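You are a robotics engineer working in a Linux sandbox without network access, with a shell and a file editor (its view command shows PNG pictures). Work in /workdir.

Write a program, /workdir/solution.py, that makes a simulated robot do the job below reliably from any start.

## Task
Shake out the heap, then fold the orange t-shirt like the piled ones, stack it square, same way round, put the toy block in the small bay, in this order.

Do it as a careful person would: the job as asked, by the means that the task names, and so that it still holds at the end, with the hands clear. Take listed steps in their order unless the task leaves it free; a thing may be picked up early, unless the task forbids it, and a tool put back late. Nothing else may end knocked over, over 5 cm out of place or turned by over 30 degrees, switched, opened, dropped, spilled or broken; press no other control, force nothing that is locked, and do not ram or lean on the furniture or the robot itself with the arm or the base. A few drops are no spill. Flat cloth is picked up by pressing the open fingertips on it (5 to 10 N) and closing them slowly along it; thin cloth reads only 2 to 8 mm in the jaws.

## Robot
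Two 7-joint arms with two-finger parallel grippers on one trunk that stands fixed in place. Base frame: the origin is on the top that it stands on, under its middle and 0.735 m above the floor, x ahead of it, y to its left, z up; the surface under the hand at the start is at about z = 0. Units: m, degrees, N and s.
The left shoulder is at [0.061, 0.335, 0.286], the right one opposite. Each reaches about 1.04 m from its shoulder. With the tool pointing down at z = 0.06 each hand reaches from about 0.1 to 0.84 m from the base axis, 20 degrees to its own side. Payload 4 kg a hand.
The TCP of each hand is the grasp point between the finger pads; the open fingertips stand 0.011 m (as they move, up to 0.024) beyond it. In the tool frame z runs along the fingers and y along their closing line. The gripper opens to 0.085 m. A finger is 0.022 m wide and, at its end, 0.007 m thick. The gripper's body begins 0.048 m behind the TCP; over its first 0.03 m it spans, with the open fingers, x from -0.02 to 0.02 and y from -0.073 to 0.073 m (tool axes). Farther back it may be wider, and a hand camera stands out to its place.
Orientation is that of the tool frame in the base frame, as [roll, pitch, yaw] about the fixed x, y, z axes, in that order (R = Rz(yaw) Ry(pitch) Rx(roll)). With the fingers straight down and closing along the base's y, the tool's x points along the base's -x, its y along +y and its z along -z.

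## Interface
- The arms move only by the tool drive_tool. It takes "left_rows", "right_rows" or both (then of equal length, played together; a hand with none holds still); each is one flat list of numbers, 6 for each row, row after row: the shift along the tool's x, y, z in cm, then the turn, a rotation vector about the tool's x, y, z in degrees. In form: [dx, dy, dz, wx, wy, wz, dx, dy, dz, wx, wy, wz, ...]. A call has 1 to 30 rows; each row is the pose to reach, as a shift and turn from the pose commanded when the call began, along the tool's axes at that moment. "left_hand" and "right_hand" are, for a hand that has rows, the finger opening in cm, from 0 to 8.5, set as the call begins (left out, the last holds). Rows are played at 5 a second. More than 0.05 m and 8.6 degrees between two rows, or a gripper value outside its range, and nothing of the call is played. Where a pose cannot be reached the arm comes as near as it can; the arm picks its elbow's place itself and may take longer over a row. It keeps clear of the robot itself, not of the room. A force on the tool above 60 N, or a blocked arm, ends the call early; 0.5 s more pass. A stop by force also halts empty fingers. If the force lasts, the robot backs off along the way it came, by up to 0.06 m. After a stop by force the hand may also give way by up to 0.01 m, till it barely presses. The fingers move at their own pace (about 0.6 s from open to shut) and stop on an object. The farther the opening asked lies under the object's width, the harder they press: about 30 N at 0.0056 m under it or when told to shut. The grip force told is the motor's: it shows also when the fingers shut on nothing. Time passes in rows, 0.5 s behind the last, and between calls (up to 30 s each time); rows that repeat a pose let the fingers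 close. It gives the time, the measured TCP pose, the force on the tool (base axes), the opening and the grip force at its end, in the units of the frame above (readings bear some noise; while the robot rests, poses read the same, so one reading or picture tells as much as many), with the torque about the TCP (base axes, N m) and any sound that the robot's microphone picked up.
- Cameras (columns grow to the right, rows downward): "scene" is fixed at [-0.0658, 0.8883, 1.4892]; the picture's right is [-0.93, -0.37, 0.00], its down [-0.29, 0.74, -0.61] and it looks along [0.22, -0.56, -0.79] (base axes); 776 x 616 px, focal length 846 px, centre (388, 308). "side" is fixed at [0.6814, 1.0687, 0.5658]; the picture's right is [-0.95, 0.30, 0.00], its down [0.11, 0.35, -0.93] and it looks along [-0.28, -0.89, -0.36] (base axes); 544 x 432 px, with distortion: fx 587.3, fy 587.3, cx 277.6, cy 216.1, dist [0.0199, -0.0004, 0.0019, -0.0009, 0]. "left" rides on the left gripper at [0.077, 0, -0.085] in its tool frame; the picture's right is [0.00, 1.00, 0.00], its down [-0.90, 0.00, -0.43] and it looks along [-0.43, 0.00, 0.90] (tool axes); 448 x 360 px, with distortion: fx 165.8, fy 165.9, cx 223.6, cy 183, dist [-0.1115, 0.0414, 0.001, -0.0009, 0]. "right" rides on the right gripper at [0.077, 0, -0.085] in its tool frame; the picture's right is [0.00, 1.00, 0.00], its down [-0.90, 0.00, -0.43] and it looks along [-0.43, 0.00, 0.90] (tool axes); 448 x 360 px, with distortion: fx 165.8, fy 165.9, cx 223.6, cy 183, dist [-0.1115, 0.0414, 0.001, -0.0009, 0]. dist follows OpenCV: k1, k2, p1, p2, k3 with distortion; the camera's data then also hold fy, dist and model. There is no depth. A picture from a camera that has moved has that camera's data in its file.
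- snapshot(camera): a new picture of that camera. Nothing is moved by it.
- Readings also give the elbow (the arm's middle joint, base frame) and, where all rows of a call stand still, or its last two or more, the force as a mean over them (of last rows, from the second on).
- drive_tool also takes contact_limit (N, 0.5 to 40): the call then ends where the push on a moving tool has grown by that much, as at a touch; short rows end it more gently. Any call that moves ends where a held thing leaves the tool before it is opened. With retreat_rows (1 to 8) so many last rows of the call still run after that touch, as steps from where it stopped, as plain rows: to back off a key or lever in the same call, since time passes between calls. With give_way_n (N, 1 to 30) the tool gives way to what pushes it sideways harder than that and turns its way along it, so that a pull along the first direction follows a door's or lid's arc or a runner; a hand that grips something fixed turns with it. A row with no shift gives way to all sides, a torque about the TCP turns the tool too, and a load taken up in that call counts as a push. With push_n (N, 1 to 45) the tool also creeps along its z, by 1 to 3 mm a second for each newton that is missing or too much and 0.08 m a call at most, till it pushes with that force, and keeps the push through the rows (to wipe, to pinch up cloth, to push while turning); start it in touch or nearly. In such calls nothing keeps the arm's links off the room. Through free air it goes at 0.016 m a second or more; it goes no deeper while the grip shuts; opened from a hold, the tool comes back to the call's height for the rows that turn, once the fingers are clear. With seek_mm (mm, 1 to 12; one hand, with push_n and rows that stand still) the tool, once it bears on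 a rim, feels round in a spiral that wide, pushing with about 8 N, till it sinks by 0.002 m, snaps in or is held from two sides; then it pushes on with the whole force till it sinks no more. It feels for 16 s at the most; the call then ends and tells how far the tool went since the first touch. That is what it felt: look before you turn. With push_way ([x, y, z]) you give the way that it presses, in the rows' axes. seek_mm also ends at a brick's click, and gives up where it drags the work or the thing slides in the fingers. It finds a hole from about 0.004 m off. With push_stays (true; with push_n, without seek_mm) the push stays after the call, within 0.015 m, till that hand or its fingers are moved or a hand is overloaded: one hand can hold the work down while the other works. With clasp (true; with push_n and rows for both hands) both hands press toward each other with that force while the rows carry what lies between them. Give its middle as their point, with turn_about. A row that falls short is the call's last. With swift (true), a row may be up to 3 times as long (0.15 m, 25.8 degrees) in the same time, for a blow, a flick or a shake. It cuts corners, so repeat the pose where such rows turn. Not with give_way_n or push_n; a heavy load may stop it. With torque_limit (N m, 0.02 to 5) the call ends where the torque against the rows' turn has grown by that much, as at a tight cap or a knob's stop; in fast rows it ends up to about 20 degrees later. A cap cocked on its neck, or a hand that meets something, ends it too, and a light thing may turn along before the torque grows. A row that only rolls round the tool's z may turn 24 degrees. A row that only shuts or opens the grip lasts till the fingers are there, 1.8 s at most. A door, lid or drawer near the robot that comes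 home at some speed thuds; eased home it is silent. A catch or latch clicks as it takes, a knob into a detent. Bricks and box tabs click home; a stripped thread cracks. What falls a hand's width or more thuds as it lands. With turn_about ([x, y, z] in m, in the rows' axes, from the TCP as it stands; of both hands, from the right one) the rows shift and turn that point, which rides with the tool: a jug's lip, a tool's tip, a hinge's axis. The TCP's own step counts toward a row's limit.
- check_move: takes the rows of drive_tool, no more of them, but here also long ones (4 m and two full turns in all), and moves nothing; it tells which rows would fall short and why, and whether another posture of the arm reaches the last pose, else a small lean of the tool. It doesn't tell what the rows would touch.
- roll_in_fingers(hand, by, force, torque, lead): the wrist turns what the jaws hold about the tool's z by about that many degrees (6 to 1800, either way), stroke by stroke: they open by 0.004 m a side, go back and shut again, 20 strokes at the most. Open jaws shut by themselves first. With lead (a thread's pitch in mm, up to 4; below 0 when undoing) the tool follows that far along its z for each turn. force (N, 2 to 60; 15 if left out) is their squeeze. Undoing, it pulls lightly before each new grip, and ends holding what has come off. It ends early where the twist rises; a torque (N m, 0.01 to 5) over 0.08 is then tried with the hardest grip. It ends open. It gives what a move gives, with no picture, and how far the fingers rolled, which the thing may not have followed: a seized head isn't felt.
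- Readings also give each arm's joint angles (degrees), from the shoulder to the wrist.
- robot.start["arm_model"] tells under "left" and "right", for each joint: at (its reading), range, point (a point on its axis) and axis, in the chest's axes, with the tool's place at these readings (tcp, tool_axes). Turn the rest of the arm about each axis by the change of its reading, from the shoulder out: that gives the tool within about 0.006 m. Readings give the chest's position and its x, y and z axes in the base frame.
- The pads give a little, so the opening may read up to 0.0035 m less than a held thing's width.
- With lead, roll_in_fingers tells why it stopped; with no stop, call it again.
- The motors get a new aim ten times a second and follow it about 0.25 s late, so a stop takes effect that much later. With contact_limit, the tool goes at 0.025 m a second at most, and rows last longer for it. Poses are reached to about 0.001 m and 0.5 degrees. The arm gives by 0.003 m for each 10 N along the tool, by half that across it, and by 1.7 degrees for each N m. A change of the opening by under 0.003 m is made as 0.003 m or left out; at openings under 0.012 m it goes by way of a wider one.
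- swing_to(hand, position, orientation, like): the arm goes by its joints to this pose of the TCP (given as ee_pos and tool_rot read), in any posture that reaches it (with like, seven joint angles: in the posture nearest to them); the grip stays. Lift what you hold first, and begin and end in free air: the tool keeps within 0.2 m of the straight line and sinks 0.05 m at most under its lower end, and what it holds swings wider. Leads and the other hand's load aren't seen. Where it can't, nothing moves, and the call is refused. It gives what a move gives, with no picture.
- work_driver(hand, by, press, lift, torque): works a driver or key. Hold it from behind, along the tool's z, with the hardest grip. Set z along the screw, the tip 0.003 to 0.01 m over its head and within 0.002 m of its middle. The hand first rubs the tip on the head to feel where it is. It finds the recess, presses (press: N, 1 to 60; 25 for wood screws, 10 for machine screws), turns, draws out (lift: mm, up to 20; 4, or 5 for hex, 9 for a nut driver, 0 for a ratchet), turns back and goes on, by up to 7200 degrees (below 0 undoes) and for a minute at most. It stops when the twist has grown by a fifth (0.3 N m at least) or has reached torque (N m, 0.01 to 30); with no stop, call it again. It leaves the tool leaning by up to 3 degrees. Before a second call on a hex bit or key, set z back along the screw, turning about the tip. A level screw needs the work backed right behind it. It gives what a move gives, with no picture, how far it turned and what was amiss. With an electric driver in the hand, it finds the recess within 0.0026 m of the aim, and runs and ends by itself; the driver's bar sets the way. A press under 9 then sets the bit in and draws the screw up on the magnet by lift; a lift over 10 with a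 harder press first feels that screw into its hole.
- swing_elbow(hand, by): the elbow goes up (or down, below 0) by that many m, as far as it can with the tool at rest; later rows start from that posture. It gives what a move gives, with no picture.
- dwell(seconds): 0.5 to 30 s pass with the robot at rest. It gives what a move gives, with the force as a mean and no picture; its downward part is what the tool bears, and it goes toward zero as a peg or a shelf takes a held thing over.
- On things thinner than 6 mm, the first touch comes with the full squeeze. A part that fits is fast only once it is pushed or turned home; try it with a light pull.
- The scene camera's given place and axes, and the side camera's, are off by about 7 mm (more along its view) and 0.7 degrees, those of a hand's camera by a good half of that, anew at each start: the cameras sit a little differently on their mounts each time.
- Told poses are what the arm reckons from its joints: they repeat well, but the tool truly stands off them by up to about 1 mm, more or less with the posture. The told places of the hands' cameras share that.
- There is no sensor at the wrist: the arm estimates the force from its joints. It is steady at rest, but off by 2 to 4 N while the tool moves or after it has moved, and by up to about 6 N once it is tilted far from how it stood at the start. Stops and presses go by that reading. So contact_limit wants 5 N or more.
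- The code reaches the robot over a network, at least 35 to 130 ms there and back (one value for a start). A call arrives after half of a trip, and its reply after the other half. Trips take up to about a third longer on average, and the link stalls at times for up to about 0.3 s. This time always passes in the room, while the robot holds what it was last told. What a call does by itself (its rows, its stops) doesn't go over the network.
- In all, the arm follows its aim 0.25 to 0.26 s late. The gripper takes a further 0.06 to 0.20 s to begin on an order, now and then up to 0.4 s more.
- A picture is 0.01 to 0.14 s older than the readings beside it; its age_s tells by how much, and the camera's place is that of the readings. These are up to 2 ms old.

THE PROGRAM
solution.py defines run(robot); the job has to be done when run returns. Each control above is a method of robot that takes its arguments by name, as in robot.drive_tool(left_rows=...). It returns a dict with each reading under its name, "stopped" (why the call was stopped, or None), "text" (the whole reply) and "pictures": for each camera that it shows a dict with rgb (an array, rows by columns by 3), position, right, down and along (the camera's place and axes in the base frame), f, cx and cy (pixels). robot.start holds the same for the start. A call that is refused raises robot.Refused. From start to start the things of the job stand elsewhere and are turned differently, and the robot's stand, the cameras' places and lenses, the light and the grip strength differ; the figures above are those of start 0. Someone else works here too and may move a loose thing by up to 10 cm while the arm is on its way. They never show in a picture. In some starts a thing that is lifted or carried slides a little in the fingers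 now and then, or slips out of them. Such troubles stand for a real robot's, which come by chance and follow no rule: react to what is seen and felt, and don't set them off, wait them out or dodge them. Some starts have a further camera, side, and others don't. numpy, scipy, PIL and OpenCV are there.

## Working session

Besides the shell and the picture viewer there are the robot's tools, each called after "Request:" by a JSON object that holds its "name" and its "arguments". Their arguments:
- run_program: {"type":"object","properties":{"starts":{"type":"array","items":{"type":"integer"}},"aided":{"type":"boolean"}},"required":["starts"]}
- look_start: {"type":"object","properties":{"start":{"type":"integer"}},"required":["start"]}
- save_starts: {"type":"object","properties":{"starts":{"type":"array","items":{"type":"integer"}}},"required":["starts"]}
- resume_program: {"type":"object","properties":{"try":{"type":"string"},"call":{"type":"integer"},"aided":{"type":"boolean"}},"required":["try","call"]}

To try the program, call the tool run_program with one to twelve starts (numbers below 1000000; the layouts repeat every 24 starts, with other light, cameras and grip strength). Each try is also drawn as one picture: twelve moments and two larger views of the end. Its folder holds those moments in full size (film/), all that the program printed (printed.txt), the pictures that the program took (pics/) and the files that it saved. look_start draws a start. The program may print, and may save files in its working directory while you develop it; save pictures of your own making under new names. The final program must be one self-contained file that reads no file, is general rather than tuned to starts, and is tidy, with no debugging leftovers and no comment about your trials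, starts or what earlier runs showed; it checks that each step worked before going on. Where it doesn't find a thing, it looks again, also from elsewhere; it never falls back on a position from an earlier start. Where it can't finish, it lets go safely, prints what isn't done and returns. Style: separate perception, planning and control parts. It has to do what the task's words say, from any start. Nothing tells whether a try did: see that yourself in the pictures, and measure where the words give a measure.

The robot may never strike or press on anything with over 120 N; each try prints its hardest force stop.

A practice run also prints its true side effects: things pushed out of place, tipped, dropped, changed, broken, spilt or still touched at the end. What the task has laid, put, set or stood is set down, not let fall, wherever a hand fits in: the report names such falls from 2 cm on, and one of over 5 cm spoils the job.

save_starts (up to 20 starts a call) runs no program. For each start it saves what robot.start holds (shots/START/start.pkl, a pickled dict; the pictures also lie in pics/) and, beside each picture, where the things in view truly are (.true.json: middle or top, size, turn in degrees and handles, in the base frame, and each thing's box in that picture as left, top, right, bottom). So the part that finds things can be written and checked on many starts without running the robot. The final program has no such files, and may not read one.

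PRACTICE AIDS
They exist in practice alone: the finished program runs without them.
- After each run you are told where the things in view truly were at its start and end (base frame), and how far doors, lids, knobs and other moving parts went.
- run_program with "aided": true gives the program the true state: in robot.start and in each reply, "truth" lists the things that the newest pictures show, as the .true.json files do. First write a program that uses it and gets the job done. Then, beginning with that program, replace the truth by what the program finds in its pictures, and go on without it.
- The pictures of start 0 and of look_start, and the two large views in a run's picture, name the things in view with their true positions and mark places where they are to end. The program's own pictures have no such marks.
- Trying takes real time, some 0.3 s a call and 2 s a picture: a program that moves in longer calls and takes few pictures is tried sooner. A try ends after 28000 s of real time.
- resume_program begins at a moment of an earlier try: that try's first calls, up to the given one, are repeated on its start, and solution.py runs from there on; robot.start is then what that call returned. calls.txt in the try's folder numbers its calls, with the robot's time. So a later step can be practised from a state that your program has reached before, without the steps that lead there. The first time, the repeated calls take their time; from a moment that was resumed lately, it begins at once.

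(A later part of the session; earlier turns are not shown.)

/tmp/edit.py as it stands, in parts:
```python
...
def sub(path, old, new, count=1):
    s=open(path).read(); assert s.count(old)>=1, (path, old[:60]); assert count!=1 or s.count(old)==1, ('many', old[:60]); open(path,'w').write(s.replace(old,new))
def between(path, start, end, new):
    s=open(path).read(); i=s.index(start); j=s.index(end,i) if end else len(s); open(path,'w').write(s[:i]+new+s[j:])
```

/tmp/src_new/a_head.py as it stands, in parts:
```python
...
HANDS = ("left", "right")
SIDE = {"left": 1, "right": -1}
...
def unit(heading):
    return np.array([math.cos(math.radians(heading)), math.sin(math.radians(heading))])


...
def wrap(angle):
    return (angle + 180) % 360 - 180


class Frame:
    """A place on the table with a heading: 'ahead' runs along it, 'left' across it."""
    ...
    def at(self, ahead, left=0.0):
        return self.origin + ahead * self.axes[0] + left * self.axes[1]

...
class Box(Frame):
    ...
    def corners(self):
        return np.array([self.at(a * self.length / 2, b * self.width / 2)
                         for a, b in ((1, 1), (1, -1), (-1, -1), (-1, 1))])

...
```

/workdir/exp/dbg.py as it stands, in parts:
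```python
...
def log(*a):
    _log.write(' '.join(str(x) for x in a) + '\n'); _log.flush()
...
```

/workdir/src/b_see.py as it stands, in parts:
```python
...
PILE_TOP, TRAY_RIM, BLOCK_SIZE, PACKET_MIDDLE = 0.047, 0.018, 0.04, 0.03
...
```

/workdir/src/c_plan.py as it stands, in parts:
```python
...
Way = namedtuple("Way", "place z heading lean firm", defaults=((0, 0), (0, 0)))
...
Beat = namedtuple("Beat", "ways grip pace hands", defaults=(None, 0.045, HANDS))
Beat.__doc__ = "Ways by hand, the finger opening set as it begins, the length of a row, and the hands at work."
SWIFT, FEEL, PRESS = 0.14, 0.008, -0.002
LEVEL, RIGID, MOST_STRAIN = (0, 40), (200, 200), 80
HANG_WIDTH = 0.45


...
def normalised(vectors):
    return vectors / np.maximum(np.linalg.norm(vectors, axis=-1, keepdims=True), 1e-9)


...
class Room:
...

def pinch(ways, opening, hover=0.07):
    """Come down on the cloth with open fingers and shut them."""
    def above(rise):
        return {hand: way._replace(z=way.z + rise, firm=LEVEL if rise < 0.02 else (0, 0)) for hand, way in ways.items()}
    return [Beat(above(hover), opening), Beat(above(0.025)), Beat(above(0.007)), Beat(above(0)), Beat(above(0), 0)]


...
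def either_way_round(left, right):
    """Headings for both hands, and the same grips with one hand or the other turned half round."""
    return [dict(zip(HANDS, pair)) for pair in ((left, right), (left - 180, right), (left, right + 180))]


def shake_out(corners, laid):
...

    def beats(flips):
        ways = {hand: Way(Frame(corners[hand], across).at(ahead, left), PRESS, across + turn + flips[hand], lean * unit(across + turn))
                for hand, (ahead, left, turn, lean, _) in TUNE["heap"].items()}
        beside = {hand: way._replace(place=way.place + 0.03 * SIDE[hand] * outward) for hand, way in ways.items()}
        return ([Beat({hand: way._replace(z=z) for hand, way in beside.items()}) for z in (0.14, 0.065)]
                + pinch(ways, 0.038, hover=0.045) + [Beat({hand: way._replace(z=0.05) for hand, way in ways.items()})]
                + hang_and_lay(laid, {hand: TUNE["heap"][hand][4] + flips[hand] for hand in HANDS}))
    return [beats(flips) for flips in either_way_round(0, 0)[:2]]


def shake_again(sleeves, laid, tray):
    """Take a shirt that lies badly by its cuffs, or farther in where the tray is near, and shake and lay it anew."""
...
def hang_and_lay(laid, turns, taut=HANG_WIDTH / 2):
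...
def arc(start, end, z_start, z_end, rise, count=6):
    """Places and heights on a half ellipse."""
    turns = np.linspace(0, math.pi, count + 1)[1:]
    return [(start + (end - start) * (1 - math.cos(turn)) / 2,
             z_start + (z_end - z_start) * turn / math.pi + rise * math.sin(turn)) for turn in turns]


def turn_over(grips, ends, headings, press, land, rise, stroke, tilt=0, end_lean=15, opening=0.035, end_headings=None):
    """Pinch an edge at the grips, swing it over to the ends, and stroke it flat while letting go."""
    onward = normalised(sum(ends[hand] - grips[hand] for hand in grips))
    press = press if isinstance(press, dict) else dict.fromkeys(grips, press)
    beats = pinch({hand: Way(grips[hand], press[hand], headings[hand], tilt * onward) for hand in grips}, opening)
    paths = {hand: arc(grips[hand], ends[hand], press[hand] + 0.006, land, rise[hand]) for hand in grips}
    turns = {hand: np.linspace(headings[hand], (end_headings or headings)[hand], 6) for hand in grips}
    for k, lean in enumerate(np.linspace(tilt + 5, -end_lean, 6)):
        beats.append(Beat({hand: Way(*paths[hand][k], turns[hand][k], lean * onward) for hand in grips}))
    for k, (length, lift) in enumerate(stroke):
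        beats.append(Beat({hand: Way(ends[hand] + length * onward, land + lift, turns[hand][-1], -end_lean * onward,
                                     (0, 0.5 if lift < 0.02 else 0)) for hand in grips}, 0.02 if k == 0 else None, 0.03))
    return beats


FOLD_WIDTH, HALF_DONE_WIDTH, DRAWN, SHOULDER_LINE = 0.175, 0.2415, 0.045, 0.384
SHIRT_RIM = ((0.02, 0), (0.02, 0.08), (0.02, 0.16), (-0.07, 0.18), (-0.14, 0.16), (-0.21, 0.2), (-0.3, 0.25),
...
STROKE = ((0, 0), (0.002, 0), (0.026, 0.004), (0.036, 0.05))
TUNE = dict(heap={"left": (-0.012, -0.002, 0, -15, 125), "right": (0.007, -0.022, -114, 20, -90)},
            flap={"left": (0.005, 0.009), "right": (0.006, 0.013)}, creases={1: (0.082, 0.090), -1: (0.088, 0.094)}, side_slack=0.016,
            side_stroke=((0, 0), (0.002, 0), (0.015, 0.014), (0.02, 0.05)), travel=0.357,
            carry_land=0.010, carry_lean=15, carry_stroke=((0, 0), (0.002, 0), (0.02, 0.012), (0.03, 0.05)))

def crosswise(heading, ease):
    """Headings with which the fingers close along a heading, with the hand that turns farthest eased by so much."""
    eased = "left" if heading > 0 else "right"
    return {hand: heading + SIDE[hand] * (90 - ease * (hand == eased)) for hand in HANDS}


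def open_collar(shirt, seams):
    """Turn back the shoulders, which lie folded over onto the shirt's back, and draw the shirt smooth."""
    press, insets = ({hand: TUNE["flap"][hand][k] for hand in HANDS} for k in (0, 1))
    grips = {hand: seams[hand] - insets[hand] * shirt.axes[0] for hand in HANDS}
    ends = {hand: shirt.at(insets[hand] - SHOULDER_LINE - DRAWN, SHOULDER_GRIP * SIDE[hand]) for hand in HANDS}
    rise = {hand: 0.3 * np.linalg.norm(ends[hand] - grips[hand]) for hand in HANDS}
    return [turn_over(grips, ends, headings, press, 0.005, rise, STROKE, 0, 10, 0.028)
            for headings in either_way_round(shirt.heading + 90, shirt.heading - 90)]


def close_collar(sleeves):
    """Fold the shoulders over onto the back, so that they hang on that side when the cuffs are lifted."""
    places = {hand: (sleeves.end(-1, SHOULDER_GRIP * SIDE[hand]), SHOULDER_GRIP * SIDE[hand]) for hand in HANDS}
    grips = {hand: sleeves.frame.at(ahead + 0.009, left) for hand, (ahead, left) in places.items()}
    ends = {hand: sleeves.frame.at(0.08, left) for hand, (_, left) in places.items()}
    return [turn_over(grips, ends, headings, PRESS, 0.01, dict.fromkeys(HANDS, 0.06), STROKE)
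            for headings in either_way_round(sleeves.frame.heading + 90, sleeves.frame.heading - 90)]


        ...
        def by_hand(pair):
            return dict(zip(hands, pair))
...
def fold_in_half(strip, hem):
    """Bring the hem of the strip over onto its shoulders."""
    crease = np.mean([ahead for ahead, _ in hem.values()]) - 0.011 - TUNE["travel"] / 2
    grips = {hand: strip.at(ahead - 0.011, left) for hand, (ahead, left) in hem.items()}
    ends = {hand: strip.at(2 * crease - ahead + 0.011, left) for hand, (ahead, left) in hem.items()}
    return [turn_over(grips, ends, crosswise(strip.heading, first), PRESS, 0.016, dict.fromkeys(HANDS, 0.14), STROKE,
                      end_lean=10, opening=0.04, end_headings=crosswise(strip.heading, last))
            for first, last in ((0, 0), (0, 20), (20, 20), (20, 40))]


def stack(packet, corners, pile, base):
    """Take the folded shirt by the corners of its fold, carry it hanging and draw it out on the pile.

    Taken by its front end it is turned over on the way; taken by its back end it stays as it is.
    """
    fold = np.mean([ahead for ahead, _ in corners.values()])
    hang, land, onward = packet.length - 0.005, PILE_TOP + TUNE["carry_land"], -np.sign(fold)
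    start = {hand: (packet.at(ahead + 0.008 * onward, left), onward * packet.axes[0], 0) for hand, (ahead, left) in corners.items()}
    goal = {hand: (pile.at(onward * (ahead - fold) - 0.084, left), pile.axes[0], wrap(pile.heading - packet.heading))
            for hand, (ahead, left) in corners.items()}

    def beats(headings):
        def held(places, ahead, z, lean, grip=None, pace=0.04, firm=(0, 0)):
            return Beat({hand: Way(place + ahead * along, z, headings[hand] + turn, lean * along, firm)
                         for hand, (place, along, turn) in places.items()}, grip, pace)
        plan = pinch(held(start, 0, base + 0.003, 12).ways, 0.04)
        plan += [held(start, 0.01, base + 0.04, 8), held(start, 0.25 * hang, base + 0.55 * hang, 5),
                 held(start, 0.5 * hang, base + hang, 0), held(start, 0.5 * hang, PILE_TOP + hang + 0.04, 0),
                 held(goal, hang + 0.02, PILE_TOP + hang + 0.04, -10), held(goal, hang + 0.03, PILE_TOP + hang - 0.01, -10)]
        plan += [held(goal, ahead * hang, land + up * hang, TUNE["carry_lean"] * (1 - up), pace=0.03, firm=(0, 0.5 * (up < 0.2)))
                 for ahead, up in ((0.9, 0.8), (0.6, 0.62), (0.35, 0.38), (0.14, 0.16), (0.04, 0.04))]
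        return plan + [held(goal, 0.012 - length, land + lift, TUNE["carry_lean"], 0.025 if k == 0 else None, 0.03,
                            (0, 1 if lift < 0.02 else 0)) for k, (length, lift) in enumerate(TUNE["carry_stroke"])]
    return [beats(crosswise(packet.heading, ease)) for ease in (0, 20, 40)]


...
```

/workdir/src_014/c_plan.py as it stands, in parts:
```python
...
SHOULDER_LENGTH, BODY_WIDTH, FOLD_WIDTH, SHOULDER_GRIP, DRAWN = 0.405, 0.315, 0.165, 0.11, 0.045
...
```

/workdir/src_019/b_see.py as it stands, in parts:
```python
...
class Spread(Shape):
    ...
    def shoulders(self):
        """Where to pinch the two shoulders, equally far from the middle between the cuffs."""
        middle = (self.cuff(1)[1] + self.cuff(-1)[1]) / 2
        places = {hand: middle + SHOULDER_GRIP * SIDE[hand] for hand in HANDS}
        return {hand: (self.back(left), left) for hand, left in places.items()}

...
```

```bash
cd /workdir && cat exp/dbg.py exp/vary32.py exp/vary0.py; ls tools exp runs | head -100
```

```text
# ================= practice wrapper (not part of the final program)
import os, re, pickle, time, traceback
_log = open('log.txt', 'w')
def log(*a):
    _log.write(' '.join(str(x) for x in a) + '\n'); _log.flush()
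np.set_printoptions(precision=3, suppress=True, linewidth=200)

class Tap:
    def __init__(s, robot):
        s.r = robot; s.start = robot.start; s.Refused = robot.Refused; s.tag = 'x'; s.truth = {}; s.n = 0; s.note(robot.start); s.used = {}
    def note(s, r):
        t = r.get('truth') or []
        for th in (t.get('things', t) if isinstance(t, dict) else t):
            old = s.truth.get(th['name']); s.truth[th['name']] = th
            if old and 'centre' in th and 'orange' not in th['name'] and np.abs(np.subtract(old['centre'], th['centre'])).max() > 0.003: log('  MOVED', th['name'], old['centre'], th['centre'], th.get('yaw'), th.get('tilt'))
            if 'orange' in th['name'] and (not old or old['centre'] != th['centre']): log('  truth', th['centre'], th['own_corners'], th['neck'], th['lies_open'], th['top_z'], th.get('corners'))
    def snapshot(s, camera):
        r = s.r.snapshot(camera=camera); s.n += 1; s.note(r); key = (s.tag, camera); s.used[key] = k = s.used.get(key, -1) + 1
        name = '%s%s_%s' % (s.tag, 'abcdefghijklmnopqrstuvwxyz'[k % 26] if k else '', camera); log('   #%d snap' % s.n, name)
        pickle.dump(r['pictures'][camera], open(name + '.pkl', 'wb')); return r
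    def __getattr__(s, name):
        def call(**k):
            t = time.time()
            try: r = getattr(s.r, name)(**k)
            except s.Refused as e: log('   REFUSED', name, {a: b for a, b in k.items() if 'rows' not in a}, str(e)[:300]); raise
            s.n += 1
            log('   #%d' % s.n, name, len(k.get('left_rows', [])) // 6, {a: (round(b, 3) if isinstance(b, float) else b) for a, b in k.items() if 'rows' not in a}, 't', r.get('time_s'), 'real %.0f' % (time.time() - t), r.get('stopped'))
            if 'left_ee_pos' in r:
                for h in HANDS: log('     ', h[0], r[h + '_ee_pos'], r[h + '_contact_force'], 'w', r[h + '_grip_width'], r[h + '_gripper_force'], np.round(r[h + '_joint angles']).astype(int))
            if name == 'check_move': log('      check', r['text'][:200].replace('\n', ' ')); return r
            extra = [l for l in r['text'].split('\n') if l and not l.startswith(('left_', 'right_', 'time_s', 'chest')) and 'joints allow' not in l]
            if extra: log('      !', extra)
            return r
        return call

def F(f): return 'None' if f is None else '%s %.1f' % (f.origin, f.heading) + (' %.3f x %.3f' % (f.length, f.width) if hasattr(f, 'length') else '')

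def explain(room, motion):
    g = globals(); real = g['penalty']; out = []
    names = 'far near j6 j7 az j2 straight flip shelf back side table pole fixed'.split()
    for k, b in enumerate(motion):
        B = {}; row = []
        for h in HANDS:
            got = []; g['penalty'] = lambda x: (got.append(float(np.max(x))), real(x))[1]
            B[h] = room.posture(h, b.ways[h][None])[0][0]; g['penalty'] = real
            row += ['%s.%s %.3f' % (h[0], n, v) for n, v in zip(names, got) if v > 0.008]
        d = np.linalg.norm(B['left'][:, None] - B['right'], axis=2) - RADII[:, None] - RADII
        if d.min() < 0.012: row.append('pair%s %.3f' % (list(map(int, np.unravel_index(d.argmin(), d.shape))), d.min()))
        if row: out.append('%d%s:' % (k, '*' if b.grip == 0 else '') + ' '.join(row))
    if out: log('     ?', ' | '.join(out))

_plan_motions, _run, TAP = plan_motions, run, None
def plan_motions(room, choices, start, reluctance):
    motions = _plan_motions(room, choices, start, reluctance); log(TAP.tag, 'strain 0', 'choices', len(choices), 'clear', len(motions)); return motions
_play = Arms.play
def play(arms, motion, elbows_up=True):
    if JOB and JOB[0].room: explain(JOB[0].room, motion)
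    for h in HANDS: log('    ', h[0], ' '.join('%d:%d,%d' % (b.ways[h][3], *np.rint(b.ways[h][4:])) + ('*' if b.grip == 0 else '') for b in motion))
    log('     elbows_up', elbows_up, 'alone' if len({b.hands for b in motion if b.grip is not None}) > 1 and TAP.tag == 'side' else ''); return _play(arms, motion, elbows_up)
Arms.play = play
JOB = []; _init = Job.__init__
def init(job, robot): _init(job, robot); JOB[:] = [job]
Job.__init__ = init

TAGS = dict(survey='sv', spread='spread', is_spread='s1', fold_side='side', is_narrow='s3', fold_in_half='half', is_halved='s4',
            stack='stack', is_stacked='s5', put_block_away='block', is_tidy='s6')
def traced(name):
    inner = getattr(Job, name)
    def outer(job, *a):
        outer_tag = TAP.tag; TAP.tag = TAGS[name]; t0 = time.process_time()
        try: r = inner(job, *a)
        except Setback as e: log('SETBACK', name, e); raise
        T = TAP.truth; note = ''
        if name == 'survey':
            note = ['cal', *(1000 * job.arms.offsets[h] for h in HANDS), 'wall', F(job.room.wall), 'side %.3f' % (job.room.wall.at(0, job.room.side_wall)[1]), 'block', F(job.block), 'pile', F(job.pile), 'tray', F(job.tray), 'laid', F(job.laid)]
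        if name == 'is_spread' and job.shirt: s = job.shirt; note = [F(s.frame), 'w %.3f len %.3f' % (s.width, s.length), 'twist %.0f' % wrap(s.frame.heading - job.sleeves.frame.heading), job.sleeves.apart, job.sleeves.shoulders_out, s.frame.local(list(job.sleeves.tips.values())).ravel()]
        if name == 'is_narrow': note = [job.shirt.cuff(1), job.shirt.cuff(-1), 'hem %.3f %.3f' % (job.shirt.side(1, -.025), job.shirt.side(-1, -.025))]
        if name in ('is_halved', 'is_stacked') and job.folded and (name == 'is_halved' or job.on_pile):
            loc = job.folded.local; b = job.folded.frame; note = [F(b), 'all', np.ptp(loc, axis=0), 'widths', np.array([np.ptp(loc[abs(loc[:, 0] - a * b.length) < 0.005, 1]) if (abs(loc[:, 0] - a * b.length) < 0.005).any() else 0 for a in np.linspace(-0.42, 0.42, 6)])]
            if name == 'is_stacked': note += ['off', job.pile.local(b.origin), '%.1f' % wrap(b.heading - job.pile.heading)]
        if name == 'stack' and 'folded teal t-shirt' not in T: note = ['pile true', F(job.pile)]
        if name == 'put_block_away': note = [F(job.block), job.in_bay]
        if name in ('survey', 'stack') and 'folded teal t-shirt' in T:
            t = T['folded teal t-shirt']; P = Frame(t['centre'], t['yaw'] + 90); note = list(note) + ['pile true', F(P), 'pile err', P.local(job.pile.origin), '%.1f' % wrap(job.pile.heading - P.heading), 'bay err', job.bay().origin - T['small bay']['top'][:2]]
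        log('=', name, r, *note, 'cpu %.1f' % (time.process_time() - t0)); TAP.tag = outer_tag; return r
    setattr(Job, name, outer)
for _name in TAGS: traced(_name)

def named(name, tag):
    inner = globals()[name]
    def outer(*a):
        if TAP.tag == 'spread': TAP.tag = tag
        return inner(*a)
    globals()[name] = outer
for _n, _t in (('shake_out', 'heap'), ('open_collar', 'flap'), ('close_collar', 'close'), ('shake_again', 'again')): named(_n, _t)

_drive = Arms.drive
def drive(arms, paths, **o):
    n = _drive(arms, paths, **o); log('      off', *(np.round(1000 * (arms.measured(h)[0] - arms.aim[h][0]), 1) for h in HANDS), *(['BALK', n, len(paths)] if n < len(paths) else [])); return n
Arms.drive = drive

_stays = Job.block_stays
def stays(job, view, leeway):
    before = job.block; r = _stays(job, view, leeway); t = TAP.truth.get('toy block', {})
    log('= stays', r, F(before), '->', F(job.block), 'true', t.get('centre'), t.get('yaw')); return r
Job.block_stays = stays

def run(robot):
    global TAP
    m = re.search(r'start(\d+)', os.getcwd()); number = int(m.group(1)) if m else 0
    TAP = Tap(robot); VARY(number // 24 % 12); log('tune', TUNE)
    try: _run(TAP)
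    except Exception: log('CRASH', traceback.format_exc()); print('crash')

def VARY(k):
    global TILT
    TILT, TUNE['flap']['left'] = [(0, (0.005, 0.009)), (-7, (0.0045, 0.009)), (-12, (0.004, 0.010))][k % 3]
_oc = open_collar
def open_collar(shirt, seams):
    choices = _oc(shirt, seams)
    for beats in choices:
        for b in beats[:5]: b.ways['left'] = b.ways['left']._replace(lean=-TILT * shirt.axes[0])
    return choices

def VARY(k): pass
exp:
base.py
dbg.py
dry.py
dry2.py
e1.py
e2.py
e3.py
e4.py
job5.py
rooms.py
vary0.py
vary10.py
vary11.py
vary16.py
vary17.py
vary18.py
vary19.py
vary22.py
vary23.py
vary24.py
vary25.py
vary26.py
vary27.py
vary28.py
vary29.py
vary30.py
vary31.py
vary32.py

runs:
003_start0
004_start17
004_start20
005_start17
005_start20
006_start116
006_start140
006_start164
006_start188
006_start20
006_start44
006_start68
006_start92
007_start20
007_start236
007_start260
007_start284
007_start44
007_start68
008_start20
008_start236
008_start260
008_start284
008_start44
008_start68
009_start133
009_start15
009_start156
009_start185
009_start202
009_start235
009_start24
009_start245
009_start284
009_start49
009_start80
009_start99
010_start288
010_start313
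010_start338
010_start367
010_start393
010_start431
010_start449
010_start466
010_start485
010_start516
010_start548
010_start573
014_start1009
014_start1045
014_start1077
014_start1097
014_start1106
014_start1142
014_start871
014_start911
014_start922
014_start952
014_start983
014_start991
015_start1045
016_start1159
016_start1199
016_start1200
016_start1227
016_start1253
016_start1281
016_start1307
```

```bash
cd /workdir && sed -n 255,290p src/c_plan.py; cat /tmp/edit.py; cat tools/mock2.py | head -120
```

```text
                + hang_and_lay(laid, {hand: TUNE["heap"][hand][4] + flips[hand] for hand in HANDS}))
    return [beats(flips) for flips in either_way_round(0, 0)[:2]]


def shake_again(sleeves, laid, tray):
    """Take a shirt that lies badly by its cuffs, or farther in where the tray is near, and shake and lay it anew."""
    grips, half, heading = {}, HANG_WIDTH / 2, sleeves.frame.heading
    for hand in HANDS:
        cuff = Frame(sleeves.tips[hand], heading)
        inset = min((0, 0.015, 0.03, 0.045), key=lambda inset: tray.contains(cuff.at(0.008, -SIDE[hand] * inset), 0.025))
        grips[hand] = cuff.at(0.008, -SIDE[hand] * (0.014 + inset))
        half -= inset / 2

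    def beats(turns):
        ways = {hand: Way(grips[hand], PRESS, heading + turns[hand]) for hand in HANDS}
        return (pinch(ways, 0.05) + [Beat({hand: way._replace(z=0.05) for hand, way in ways.items()})]
                + hang_and_lay(laid, turns, half))
    return [beats(turns) for turns in either_way_round(90, -90)]


def hang_and_lay(laid, turns, taut=HANG_WIDTH / 2):
    frame = Frame(laid.at(-0.125, 0.03), laid.heading + 4)

    def held(ahead, z, lean, half=taut, grip=None, pace=0.045):
        return Beat({hand: Way(frame.at(ahead, SIDE[hand] * half), z, frame.heading + turns[hand], lean * frame.axes[0])
                     for hand in HANDS}, grip, pace)
    shake = [(-0.03, 0.43), (-0.1, 0.35), (-0.03, 0.43), (-0.08, 0.36), (0.0, 0.35),
             (0.06, 0.335), (0.11, 0.32), (0.14, 0.305), (0.14, 0.305)]
    return ([held(0.0, 0.18, 15, half=0.17), held(-0.07, 0.38, 15)]
            + [held(ahead, z, 20, pace=SWIFT) for ahead, z in shake]
            + [held(-0.12, 0.036, 5), held(-0.16, 0.011, 0), held(-0.16, 0.012, 0, grip=0.04), held(-0.16, 0.013, 0),
               held(-0.16, 0.010, 0, half=taut + 0.04), held(-0.16, 0.07, 0, half=taut + 0.04)])


def arc(start, end, z_start, z_end, rise, count=6):
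    """Places and heights on a half ellipse."""
import re
def sub(path, old, new, count=1):
    s=open(path).read(); assert s.count(old)>=1, (path, old[:60]); assert count!=1 or s.count(old)==1, ('many', old[:60]); open(path,'w').write(s.replace(old,new))
def between(path, start, end, new):
    s=open(path).read(); i=s.index(start); j=s.index(end,i) if end else len(s); open(path,'w').write(s[:i]+new+s[j:])
"""Kinematic stand-in with crude pictures: catches logic errors before a real try."""
from tools.s import *
from scipy.spatial.transform import Rotation as Rot
import runpy
HN=('left','right')
def fr(o,h):
    h=np.radians(h); A=np.array([[np.cos(h),np.sin(h)],[-np.sin(h),np.cos(h)]]); return lambda P: np.array(o[:2])+np.array(P,float)@A
def rect(l,w,c=0): return [(c+l/2,w/2),(c+l/2,-w/2),(c-l/2,-w/2),(c-l/2,w/2)]
def sym(P): return P+[(a,-b) for a,b in P[::-1]]
class Refused(Exception): pass
class Mock:
    Refused=Refused
    def __init__(s,i):
        s.start=start(i); s.T=truth(i); s.start['truth']=list(s.T.values()); s.t=0; s.stage=0; s.held=False; s.i=i
        s.pose={h:(np.array(s.start[h+'_ee_pos']),Rot.from_euler('xyz',s.start[h+'_tool_rot'],degrees=True).as_matrix()) for h in HN}; s.w=dict.fromkeys(HN,0.085)
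        S=mod(); s.wall=S.find_back_wall([S.View(p,0.085 if n in HN else None) for n,p in s.start['pictures'].items()])
        sh=s.T['orange t-shirt']; n=np.array(sh['neck'])-sh['centre']
        s.cloth=fr(sh['centre'],np.degrees(np.arctan2(n[1],n[0])))([(.086,-.096),(.129,-.019),(.08,.05),(0,.08),(-.092,.08),(-.09,0),(-.06,-.07)]); s.cz=0.005
        s.block=np.array(s.T['toy block']['centre'][:2]); s.byaw=s.T['toy block']['yaw']; s.rows=0
    def reply(s):
        r=dict(s.start); r['time_s']=round(s.t,1); r['text']=''; r['stopped']=None
        for h in HN:
            sh=np.array([.061,.335*(1 if h=='left' else -1),.286]); r[h+'_elbow']=sh+(0,0,.4); r[h+'_joint angles']=[0,30,0,80,0,80,0]
        for h in HN: r[h+'_ee_pos']=s.pose[h][0].round(4); r[h+'_tool_rot']=Rot.from_matrix(s.pose[h][1]).as_euler('xyz',degrees=True); r[h+"_grip_width"]=s.w[h]; r[h+"_gripper_force"]=20
        return r
    def snapshot(s,camera):
        p=dict(s.start['pictures'][camera])
        if camera in HN:
            t,R=s.pose[camera]; p.update(position=t+R@[.077,0,-.085],right=R@[0,1,0],down=R@[-.9027,0,-.4302],along=R@[-.4302,0,.9027])
            v,u=np.indices((360,448)); K=np.array([[p['f'],0,p['cx']],[0,p['fy'],p['cy']],[0,0,1]])
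            xy=cv2.undistortPoints(np.c_[u.ravel(),v.ravel()].astype(float)[:,None],K,np.array(p['dist']))[:,0]
            d=p['along']+xy[:,:1]*p['right']+xy[:,1:]*p['down']; im=np.full((360*448,3),170,np.uint8)
            te=s.T['folded teal t-shirt']; P=fr(te['centre'],te['yaw']+90)
            polys=[(P(rect(.36,.25,-.031)),.018,(120,105,80)),(P(rect(.205,.172)),.04,(45,80,77)),(P(rect(.01,.07,.06)),.047,(38,68,66)),*[(fr(s.block,s.byaw)(rect(.04,.04)),z,(160,112,85)) for z in (.004,.022,.04)],(s.cloth,s.cz,(140,80,43))]+[(q,.005,(105,60,32)) for q in getattr(s,'lines',[])]
            for k,c in enumerate([(110,45,42),(150,130,60),(50,85,64),(50,72,98)]): polys.append((fr(s.wall.origin,s.wall.heading)(np.array(rect(.05,.06))+(0,.1*k-.15)),.03,c))
            for poly,z,c in polys:
                k=(z-p['position'][2])/np.minimum(d[:,2],-1e-3); X=p['position'][:2]+k[:,None]*d[:,:2]
                m=np.zeros((1200,2000),np.uint8); cv2.fillPoly(m,[np.rint((poly[:,::-1]+(1,.2))*1000).astype(np.int32)],1)
                I=np.rint((X+(.2,1))*1000).astype(int); ok=(I>=0).all(1)&(I<(1200,2000)).all(1); ok[ok]=m[I[ok,0],I[ok,1]]>0; im[ok]=c
            p['rgb']=im.reshape(360,448,3)
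        r=s.reply(); r['pictures']={camera:p}; return r
    def tips(s): return [s.pose[h][0]+.024*s.pose[h][1][:,2] for h in HN]
    def release(s):
        a,b=s.tips(); d=a-b; h=np.degrees(np.arctan2(d[1],d[0]))-90; s.stage+=1
        if s.stage==1:
            s.F=fr(fr((a+b)/2,h)([(.287,-.028)])[0],h-4); s.cloth=s.F(sym([(0,.157),(-.21,.157),(-.25,.235),(-.285,.23)])); s.lines=[s.F([(-.18,k*.07),(-.177,k*.07),(-.212,k*.15),(-.215,k*.15)]) for k in (1,-1)]
        if s.stage==2: F0=s.F; s.F=lambda P: F0(np.array(P,float)-(.04,0)); s.lines=[]; s.cloth=s.F(sym([(0,.157),(-.27,.157),(-.28,.21),(-.33,.24),(-.38,.16),(-.426,.055)]))
        if s.stage==3: s.cloth=s.F([(0,.09),(-.41,.09),(-.426,.05),(-.426,-.055),(-.38,-.16),(-.33,-.24),(-.28,-.21),(-.27,-.157),(0,-.157)])
        if s.stage==4: s.cloth=s.F(sym([(0,.09),(-.405,.09),(-.426,.055)])); s.cz=.008
        if s.stage==5: s.cloth=s.F(sym([(-.21,.09),(-.41,.09),(-.425,.055)])); s.cz=.015
        if s.stage==6: s.cloth=fr((a+b)/2,h)(rect(.21,.18,.09)); s.cz=.06
    def drive_tool(s,left_rows=None,right_rows=None,swift=False,left_hand=None,right_hand=None,**kw):
        rows={h:np.array(r).reshape(-1,6) for h,r in (('left',left_rows),('right',right_rows)) if r is not None}
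        g=dict(left=left_hand,right=right_hand)
        if s.held=='cloth' and sum(bool(g[h]) for h in HN)==1 and not getattr(s,'half',0): s.half=1
        elif s.held and any(g[h] for h in HN):
            s.half=0
            if s.held=='cloth': s.release()
            else: s.block=s.tips()[HN.index(s.held)][:2]
            s.held=False
        for h in HN:
            if g[h] is not None: s.w[h]=max(g[h]/100,0.003)
        for h,t in zip(HN,s.tips()):
            if g[h] is not None and np.linalg.norm(t[:2]-s.block)<0.02 and t[2]<.04 and g[h]<4: s.held=h; s.w[h]=0.039
        if left_hand==0 and right_hand==0: s.held='cloth'
        for h,r in rows.items():
            assert 1<=len(r)<=30; s.rows+=len(r)/2
            r=np.r_[np.zeros((1,6)),r]; k=3 if swift else 1
            assert np.linalg.norm(np.diff(r[:,:3],axis=0),axis=1).max()<5*k,'step'
            q=Rot.from_rotvec(r[:,3:],degrees=True); assert np.degrees((q[:-1].inv()*q[1:]).magnitude()).max()<8.6*k,'turn'
            p,R=s.pose[h]; s.pose[h]=(p+R@r[-1,:3]/100,R@q[-1].as_matrix())
        s.t+=0.3+0.2*len(r); return s.reply()
    def check_move(s,**k): return dict(text='every row is in reach')
    def dwell(s,seconds): s.t+=seconds; return s.reply()
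    def swing_elbow(s,**k): return s.reply()
    def swing_to(s,**k): return s.reply()
def go(k,path='/workdir/solution.py'):
    d=f'/tmp/mock_start{k}'; os.makedirs(d,exist_ok=True); os.chdir(d)
    m=Mock(k%24); runpy.run_path(path)['run'](m); os.chdir('/workdir'); return m
if __name__=='__main__':
    for k in map(int,sys.argv[1:]):
        t=time.time()
        try: m=go(k); err='t=%.0f'%m.t
        except Exception as e:
            import traceback; err=traceback.format_exc()[-500:]
        L=open(f'/tmp/mock_start{k}/log.txt').read().split('\n')
        print(k,[l[l.index('laid'):l.index('pile err')] for l in L if l.startswith('= survey')],' '.join(l.split()[0]+':'+l.split()[-1] for l in L if ' strain' in l and int(l.split()[-1])<int(l.split()[-3])),[l[:90] for l in L if l.startswith(('SETB','CRASH'))],err,'%.0fs'%(time.time()-t),flush=True)
```

```bash
cd /workdir && cat tools/fin.py; cat tools/overlay.py; ls runs/032_start* | head -80; grep -n "TUNE" -r src tools/*.py exp/dbg.py | cut -c1-200
```

```text
"""python -m tools.fin RUN [cols]: the end state on the pile: measures and a montage"""
from tools.s import *
from tools.stages import fused
import re,ast
S=mod()
def info(d):
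    txt=open(d+'/log.txt').read(); L=txt.split('\n')
    T=[l for l in L if l.startswith('  truth')]
    P=re.findall(r'pile true \[(.*?)\] (\S+)',txt); P=S.Frame(np.array(P[-1][0].split(),float),float(P[-1][1])) if P else None
    t=None
    if T:
        m=re.match(r'  truth (\[.*?\]) (\[\[.*?\]\]) (\[.*?\]) (\S+) (\S+) (.*)',T[-1]); t=[np.array(ast.literal_eval(x)) for x in m.groups()]
    return txt,P,t
if __name__=='__main__':
  ims=[];lab=[]
  for d in dirs(int(sys.argv[1])):
    n=d.split('start')[-1]; txt,P,t=info(d); m=re.findall(r'= is_stacked (\w+) \[(.*?)\] (\S+) (\S+) x (\S+) all (\[.*?\]) widths (\[.*?\]) off (\[.*?\]) (\S+)',txt)
    if not m: print(n,'-'); continue
    m=m[-1]; row='%s %s %sx%s all %s w %s off %s %s'%(n,m[0][0],m[3][2:],m[4][2:],*[np.rint(1000*np.array(x[1:-1].split(),float)).astype(int) for x in m[5:8]],m[8])
    B=S.Frame(np.array(m[1].split(),float),float(m[2])); F=P or B
    if t: c=F.local(t[5])*1000; row+=' | box %s neck %s top %d open %.2f'%(' '.join('%d,%d'%tuple(q) for q in c),np.rint(F.local(t[2])*1000).astype(int),t[4]*1000,t[3])
    print(row)
    f=sorted(glob.glob(d+'/s5*_right.pkl'))[0 if len(sys.argv)>3 else -1]; res=0.0009
    for f in sorted(glob.glob(d+'/s5*_right.pkl')): name=os.path.basename(f).split('_')[0]
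    o=fused(d,name,(0.29,0.26),res,0.06,F.heading,F.origin); H,W=o.shape[:2]
    for l,w,c in ((.217,.178,(0,255,255)),):
        q=F.local(S.Box(F.origin,F.heading,l,w).corners()); cv2.polylines(o,[np.c_[W/2-q[:,1]/res,H/2-q[:,0]/res].astype(np.int32)],True,c,1,cv2.LINE_AA)
    if t:
        for q,col in [(t[2],(0,255,0))]+[(q,(255,0,0)) for q in t[5]]:
            a,b=F.local(q); cv2.circle(o,(int(W/2-b/res),int(H/2-a/res)),4,col,1,cv2.LINE_AA)
    ims.append(o); lab.append(n)
  cv2.imwrite('out/a.png',mont(ims,int(sys.argv[2]) if len(sys.argv)>2 else 4,1.0,lab))
"""python -m tools.overlay RUN..: outlines of the stacked shirts in their own frame, with proxies for neatness"""
from tools.s import *
import re
S=mod(); res=0.0005; W=560; im=np.full((W,2*W,3),255,np.uint8); acc=np.zeros((W,W)); N=0; R=[]
px=lambda q:np.c_[W/2-q[:,1]/res,W/2-q[:,0]/res].astype(np.int32)
for run in sys.argv[1:]:
  for d in dirs(int(run)):
    txt=open(d+'/log.txt').read(); n=d.split('start')[-1]; fs=sorted(glob.glob(d+'/s5*_right.pkl'))
    if not fs: continue
    c=re.search(r'cal \[(.*?)\] \[(.*?)\]',txt); cal=np.array(c[2].split(),float)/1000
    P=re.findall(r'pile true \[(.*?)\] (\S+)',txt)[-1]; P=S.Frame(np.array(P[0].split(),float),float(P[1]))
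    v=S.View(pk(fs[-1]),0.02,cal); g=S.Grid(S.Box(P.origin,P.heading,.36,.36),0.001); m=S.find_cloth([v],g,0.062); o=g.outline(m); B=S.fitted_box(o,P.heading); loc=B.local(o); pts=B.local(g.points[m])
    out=[loc[:,0].max()-B.length/2,loc[:,1].max()-B.width/2,-loc[:,0].min()-B.length/2,-loc[:,1].min()-B.width/2]
    lo,hi=np.percentile(pts,(2,98),axis=0); pout=[loc[:,0].max()-hi[0],loc[:,1].max()-hi[1],lo[0]-loc[:,0].min(),lo[1]-loc[:,1].min()]
    mb=S.bounding_box(o).facing(P.heading); fill=m.sum()*1e-6/mb.length/mb.width
    row=np.r_[1000*np.r_[B.length,B.width,mb.length,mb.width,hi-lo,out,pout,P.local(mb.origin)],100*fill,S.wrap(mb.heading-P.heading)]
    print(run,'%4s/%2d'%(n,int(n)%24),' '.join('%4.0f'%x for x in row))
    if abs(S.wrap(B.heading-P.heading))<7:
        R.append(row); q=px(P.local(o)); cv2.polylines(im,[q],True,tuple(int(x) for x in np.random.randint(0,200,3)),1,cv2.LINE_AA); a=np.zeros((W,W),np.uint8); cv2.fillPoly(a,[q],1); acc+=a; N+=1
print('             fit  fit  min  min  pct  pct outF outL outB outR pF   pL   pB   pR  offA offL fill turn'); R=np.array(R); print('mean      ',' '.join('%4.0f'%x for x in R.mean(0))); print('sd        ',' '.join('%4.0f'%x for x in R.std(0)))
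im[:,W:]=(255-200*acc/N)[...,None].astype(np.uint8)
for l,w,c in ((.229,.189,(0,0,255)),(.217,.178,(0,160,0))):
    for k in (0,W): cv2.polylines(im,[px(S.Box((0,0),0,l,w).corners())+(k,0)],True,c,1)
cv2.imwrite('out/a.png',im)
runs/032_start5185:
block_left.pkl
blockb_left.pkl
calls.txt
close_left.pkl
close_right.pkl
film
film.png
log.txt
pics
printed.txt
s1_left.pkl
s1_right.pkl
s1b_left.pkl
s1b_right.pkl
s1c_left.pkl
s1c_right.pkl
s1d_left.pkl
s1d_right.pkl
s1e_left.pkl
s1e_right.pkl
s1f_left.pkl
s1f_right.pkl
s1g_left.pkl
s1g_right.pkl
s3_left.pkl
s3_right.pkl
s3b_left.pkl
s3b_right.pkl
s4_left.pkl
s4_right.pkl
s5_right.pkl
s6_right.pkl
solution.py
stack_right.pkl
sv_left.pkl
sv_right.pkl
svb_right.pkl

runs/032_start5212:
block_left.pkl
blockb_left.pkl
calls.txt
film
film.png
log.txt
pics
printed.txt
s1_left.pkl
s1_right.pkl
s1b_left.pkl
s1b_right.pkl
s1c_left.pkl
s1c_right.pkl
s3_left.pkl
s3_right.pkl
s3b_left.pkl
s3b_right.pkl
s4_left.pkl
s4_right.pkl
s5_right.pkl
s6_right.pkl
solution.py
stack_right.pkl
sv_left.pkl
sv_right.pkl
svb_right.pkl

runs/032_start5237:
block_left.pkl
blockb_left.pkl
calls.txt
film
film.png
log.txt
pics
printed.txt
s1_left.pkl
s1_right.pkl
s1b_left.pkl
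src/c_plan.py:251:                for hand, (ahead, left, turn, lean, _) in TUNE["heap"].items()}
src/c_plan.py:255:                + hang_and_lay(laid, {hand: TUNE["heap"][hand][4] + flips[hand] for hand in HANDS}))
src/c_plan.py:316:TUNE = dict(heap={"left": (-0.012, -0.002, 0, -15, 125), "right": (0.007, -0.022, -114, 20, -90)},
src/c_plan.py:330:    press, insets = ({hand: TUNE["flap"][hand][k] for hand in HANDS} for k in (0, 1))
src/c_plan.py:357:    start, end = (shirt.at(ahead, waist + sign * (kept - BODY_WIDTH / 2)) for ahead, kept in zip((0, -0.33), TUNE["creases"][sign]))
src/c_plan.py:365:        ends = [crease.at(ahead, sign * min(TUNE["side_slack"] - sign * left, sign * left)) for ahead, left in corners]
src/c_plan.py:367:                         PRESS, 0.009, by_hand(0.62 * abs(corners[:, 1])), TUNE["side_stroke"], end_lean=20)
src/c_plan.py:379:        {hand: grip}, {hand: end}, {hand: shirt.heading}, PRESS, 0.012, {hand: 0.62 * overhang}, TUNE["side_stroke"])])]
src/c_plan.py:384:    crease = np.mean([ahead for ahead, _ in hem.values()]) - 0.011 - TUNE["travel"] / 2
src/c_plan.py:398:    hang, land, onward = packet.length - 0.005, PILE_TOP + TUNE["carry_land"], -np.sign(fold)
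src/c_plan.py:411:        plan += [held(goal, ahead * hang, land + up * hang, TUNE["carry_lean"] * (1 - up), pace=0.03, firm=(0, 0.5 * (up < 0.2)))
src/c_plan.py:413:        return plan + [held(goal, 0.012 - length, land + lift, TUNE["carry_lean"], 0.025 if k == 0 else None, 0.03,
src/c_plan.py:414:                            (0, 1 if lift < 0.02 else 0)) for k, (length, lift) in enumerate(TUNE["carry_stroke"])]
src/c_plan.py:489:        steps = [[hang_and_lay(laid, turns) for turns in either_way_round(*(TUNE["heap"][hand][4] for hand in HANDS))[:2]],
exp/dbg.py:112:    TAP = Tap(robot); VARY(number // 24 % 12); log('tune', TUNE)
```

```bash
cd /workdir && cp -r src src_032 && cat > /tmp/e1.py <<'EOF'
exec(open('/tmp/edit.py').read())
P='src/c_plan.py'
sub(P,'''SWIFT, FEEL, PRESS = 0.14, 0.008, -0.002
LEVEL, RIGID, MOST_STRAIN = (0, 40), (200, 200), 80
HANG_WIDTH = 0.45
''','''Hold = namedtuple("Hold", "ahead left turn lean hanging")
Hold.__doc__ = "How a hand takes a sleeve out of the heap: off its tip, turned and leaning; and its turn once it hangs."
SWIFT, FEEL, PRESS = 0.14, 0.008, -0.002
LEVEL, RIGID, MOST_STRAIN = (0, 40), (200, 200), 80

SLEEVE_HOLDS = {"left": Hold(-0.012, -0.002, 0, -15, 125), "right": Hold(0.007, -0.022, -114, 20, -90)}
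SEAM_HEIGHT, SEAM_INSET = {"left": 0.005, "right": 0.006}, {"left": 0.009, "right": 0.013}
HANG_WIDTH, SHOULDER_LINE, DRAWN = 0.45, 0.384, 0.045
FOLD_WIDTH, HALF_DONE_WIDTH, SIDE_SLACK, HEM_TRAVEL = 0.175, 0.24, 0.016, 0.355
# How far the left (+1) and right (-1) creases lie from the shirt's middle, at the hem and at the shoulders.
CREASES = {1: (0.084, 0.083), -1: (0.090, 0.087)}
# Where the held end of the folded shirt is let go, from the middle of the pile's top.
STACK_AHEAD, STACK_LEFT, STACK_UP, STACK_LEAN = -0.081, 0.004, 0.01, 15
# Paths (onward, up) on which opened fingers leave the cloth.
LONG_STROKE = ((0, 0), (0.002, 0), (0.026, 0.004), (0.036, 0.05))
SIDE_STROKE = ((0, 0), (0.002, 0), (0.015, 0.014), (0.02, 0.05))
STACK_STROKE = ((0, 0), (0.002, 0), (0.02, 0.012), (0.03, 0.05))
# The table that the shirt and the hands need, (ahead, left) of the middle of the hem.
SHIRT_RIM = ((0.02, 0), (0.02, 0.08), (0.02, 0.16), (-0.07, 0.18), (-0.14, 0.16), (-0.21, 0.2), (-0.3, 0.25),
             (-0.355, 0.255), (-0.42, 0.16), (-0.465, 0.115), (-0.475, 0.06), (-0.46, 0))
HANDS_RIM = ((-0.22, 0.27), (-0.26, 0.28), (-0.3, 0.3), (-0.265, -0.26))
''')
between(P,'FOLD_WIDTH, HALF_DONE_WIDTH, DRAWN, SHOULDER_LINE = 0.175','def crosswise','')
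between(P,'    def beats(flips):\n','def shake_again','''    def beats(flips):
        ways = {hand: Way(Frame(corners[hand], across).at(hold.ahead, hold.left), PRESS,
                          across + hold.turn + flips[hand], hold.lean * unit(across + hold.turn))
                for hand, hold in SLEEVE_HOLDS.items()}
        beside = {hand: way._replace(place=way.place + 0.03 * SIDE[hand] * outward) for hand, way in ways.items()}
        return ([at_height(beside, 0.14), at_height(beside, 0.065), *pinch(ways, 0.038, hover=0.045), at_height(ways, 0.05)]
                + hang_and_lay(laid, {hand: hold.hanging + flips[hand] for hand, hold in SLEEVE_HOLDS.items()}))
    return [beats(flips) for flips in either_way_round(0, 0)[:2]]


''')
sub(P,'''        return (pinch(ways, 0.05) + [Beat({hand: way._replace(z=0.05) for hand, way in ways.items()})]
                + hang_and_lay(laid, turns, half))
''','''        return pinch(ways, 0.05) + [at_height(ways, 0.05)] + hang_and_lay(laid, turns, half)
''')
sub(P,'''def pinch(ways, opening''','''def at_height(ways, z):
    return Beat({hand: way._replace(z=z) for hand, way in ways.items()})


def pinch(ways, opening''')
sub(P,'''def hang_and_lay(laid, turns, taut=HANG_WIDTH / 2):
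''','''def hang_and_lay(laid, turns, taut=HANG_WIDTH / 2):
    """Lift the shirt taut between the hands, shake it, swing its hem out and draw it back onto the table."""
''')
between(P,'def turn_over(','    for k, (length, lift) in enumerate(stroke)','''def turn_over(grips, ends, headings, land, rise, stroke, depths=None, end_lean=15, opening=0.035, end_headings=None):
    """Pinch an edge at the grips, swing it over to the ends, and stroke it flat while letting go."""
    onward = normalised(sum(ends[hand] - grips[hand] for hand in grips))
    depths = depths or dict.fromkeys(grips, PRESS)
    beats = pinch({hand: Way(grips[hand], depths[hand], headings[hand]) for hand in grips}, opening)
    paths = {hand: arc(grips[hand], ends[hand], depths[hand] + 0.006, land, rise[hand]) for hand in grips}
    turns = {hand: np.linspace(headings[hand], (end_headings or headings)[hand], 6) for hand in grips}
    for k, lean in enumerate(np.linspace(5, -end_lean, 6)):
        beats.append(Beat({hand: Way(*paths[hand][k], turns[hand][k], lean * onward) for hand in grips}))
''')
between(P,'    press, insets = (','            for headings in either_way_round(shirt.heading + 90','''    grips = {hand: seams[hand] - SEAM_INSET[hand] * shirt.axes[0] for hand in HANDS}
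    ends = {hand: shirt.at(SEAM_INSET[hand] - SHOULDER_LINE - DRAWN, SHOULDER_GRIP * SIDE[hand]) for hand in HANDS}
    rise = {hand: 0.3 * np.linalg.norm(ends[hand] - grips[hand]) for hand in HANDS}
    return [turn_over(grips, ends, headings, 0.005, rise, LONG_STROKE, SEAM_HEIGHT, end_lean=10, opening=0.028)
''')
sub(P,'turn_over(grips, ends, headings, PRESS, 0.01, dict.fromkeys(HANDS, 0.06), STROKE)','turn_over(grips, ends, headings, 0.01, dict.fromkeys(HANDS, 0.06), LONG_STROKE)')
sub(P,'''    start, end = (shirt.at(ahead, waist + sign * (kept - BODY_WIDTH / 2)) for ahead, kept in zip((0, -0.33), TUNE["creases"][sign]))
''','''    middle = waist - sign * BODY_WIDTH / 2
    start, end = (shirt.at(ahead, middle + sign * kept) for ahead, kept in zip((0, -0.33), CREASES[sign]))
''')
sub(P,'TUNE["side_slack"]','SIDE_SLACK')
sub(P,'PRESS, 0.009, by_hand(0.62 * abs(corners[:, 1])), TUNE["side_stroke"], end_lean=20)','0.009, by_hand(0.62 * abs(corners[:, 1])), SIDE_STROKE, end_lean=20)')
sub(P,'{hand: shirt.heading}, PRESS, 0.012, {hand: 0.62 * overhang}, TUNE["side_stroke"])','{hand: shirt.heading}, 0.012, {hand: 0.62 * overhang}, SIDE_STROKE)')
sub(P,'TUNE["travel"]','HEM_TRAVEL')
sub(P,'crosswise(strip.heading, first), PRESS, 0.016, dict.fromkeys(HANDS, 0.14), STROKE,','crosswise(strip.heading, first), 0.016, dict.fromkeys(HANDS, 0.14), LONG_STROKE,')
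between(P,'    hang, land, onward = packet.length','    return [beats(crosswise(packet.heading','''    hang, land, onward = packet.length - 0.005, PILE_TOP + STACK_UP, -np.sign(fold)
    start = {hand: (packet.at(ahead + 0.008 * onward, left), onward * packet.axes[0], 0)
             for hand, (ahead, left) in corners.items()}
    goal = {hand: (pile.at(onward * (ahead - fold) + STACK_AHEAD, left + STACK_LEFT), pile.axes[0],
                   wrap(pile.heading - packet.heading)) for hand, (ahead, left) in corners.items()}

    def beats(headings):
        def held(places, ahead, z, lean, grip=None, pace=0.04, firm=(0, 0)):
            return Beat({hand: Way(place + ahead * along, z, headings[hand] + turn, lean * along, firm)
                         for hand, (place, along, turn) in places.items()}, grip, pace)
        plan = pinch(held(start, 0, base + 0.003, 12).ways, 0.04)
        plan += [held(start, 0.01, base + 0.04, 8), held(start, 0.25 * hang, base + 0.55 * hang, 5),
                 held(start, 0.5 * hang, base + hang, 0), held(start, 0.5 * hang, PILE_TOP + hang + 0.04, 0),
                 held(goal, hang + 0.02, PILE_TOP + hang + 0.04, -10), held(goal, hang + 0.03, PILE_TOP + hang - 0.01, -10)]
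        plan += [held(goal, ahead * hang, land + up * hang, STACK_LEAN * (1 - up), pace=0.03, firm=(0, 0.5 * (up < 0.2)))
                 for ahead, up in ((0.9, 0.8), (0.6, 0.62), (0.35, 0.38), (0.14, 0.16), (0.04, 0.04))]
        return plan + [held(goal, 0.012 - length, land + lift, STACK_LEAN, 0.025 if k == 0 else None, 0.03,
                            (0, 1 if lift < 0.02 else 0)) for k, (length, lift) in enumerate(STACK_STROKE)]
''')
sub(P,'''        steps = [[hang_and_lay(laid, turns) for turns in either_way_round(*(TUNE["heap"][hand][4] for hand in HANDS))[:2]],
''','''        hanging = either_way_round(*(SLEEVE_HOLDS[hand].hanging for hand in HANDS))[:2]
        steps = [[hang_and_lay(laid, turns) for turns in hanging],
''')
sub('exp/dbg.py',"; log('tune', TUNE)","; log('tune', CREASES, HEM_TRAVEL, SEAM_HEIGHT, SEAM_INSET)")
EOF
python /tmp/e1.py && grep -n "TUNE\|STROKE" src/*.py | cut -c1-160; ./build.sh exp/dbg.py exp/vary0.py && awk 'length>125{print FILENAME": "FNR": "length}' src/*.py; python -m tools.mock2 0 5 17
```

```text
src/c_plan.py:41:LONG_STROKE = ((0, 0), (0.002, 0), (0.026, 0.004), (0.036, 0.05))
src/c_plan.py:42:SIDE_STROKE = ((0, 0), (0.002, 0), (0.015, 0.014), (0.02, 0.05))
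src/c_plan.py:43:STACK_STROKE = ((0, 0), (0.002, 0), (0.02, 0.012), (0.03, 0.05))
src/c_plan.py:344:    return [turn_over(grips, ends, headings, 0.005, rise, LONG_STROKE, SEAM_HEIGHT, end_lean=10, opening=0.028)
src/c_plan.py:353:    return [turn_over(grips, ends, headings, 0.01, dict.fromkeys(HANDS, 0.06), LONG_STROKE)
src/c_plan.py:378:                         0.009, by_hand(0.62 * abs(corners[:, 1])), SIDE_STROKE, end_lean=20)
src/c_plan.py:390:        {hand: grip}, {hand: end}, {hand: shirt.heading}, 0.012, {hand: 0.62 * overhang}, SIDE_STROKE)])]
src/c_plan.py:398:    return [turn_over(grips, ends, crosswise(strip.heading, first), 0.016, dict.fromkeys(HANDS, 0.14), LONG_STROKE,
src/c_plan.py:426:                            (0, 1 if lift < 0.02 else 0)) for k, (length, lift) in enumerate(STACK_STROKE)]
src/c_plan.py: 499: 131
src/c_plan.py: 506: 126
src/d_ctl.py: 61: 133
src/e_job.py: 195: 126
The shirt is folded and stacked, and the block is in the small bay.
0 ['laid [0.602 0.145] 30.0 pile true [ 0.415 -0.418] 8.0 '] side:16 side:12 [] t=167 22s
The shirt is folded and stacked, and the block is in the small bay.
5 ['laid [0.612 0.205] 24.0 pile true [ 0.421 -0.347] -20.0 '] side:10 side:15 [] t=160 24s
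The shirt is folded and stacked, and the block is in the small bay.
17 ['laid [0.536 0.041] 42.0 pile true [ 0.345 -0.562] -2.0 '] side:16 s6:2 [] t=166 23s
```

```bash
cd /workdir && for r in 030 031 032; do echo $r $(ls -d runs/${r}_start* | sed 's/.*start//' | while read n; do echo $((n%24)); done | sort -n); done
```

```text
030 0 3 6 7 7 9 10 13 16 19 22 23
031 0 2 3 6 7 10 16 17 18 19 21 23
032 1 4 5 8 9 11 12 14 15 20 22 23
```

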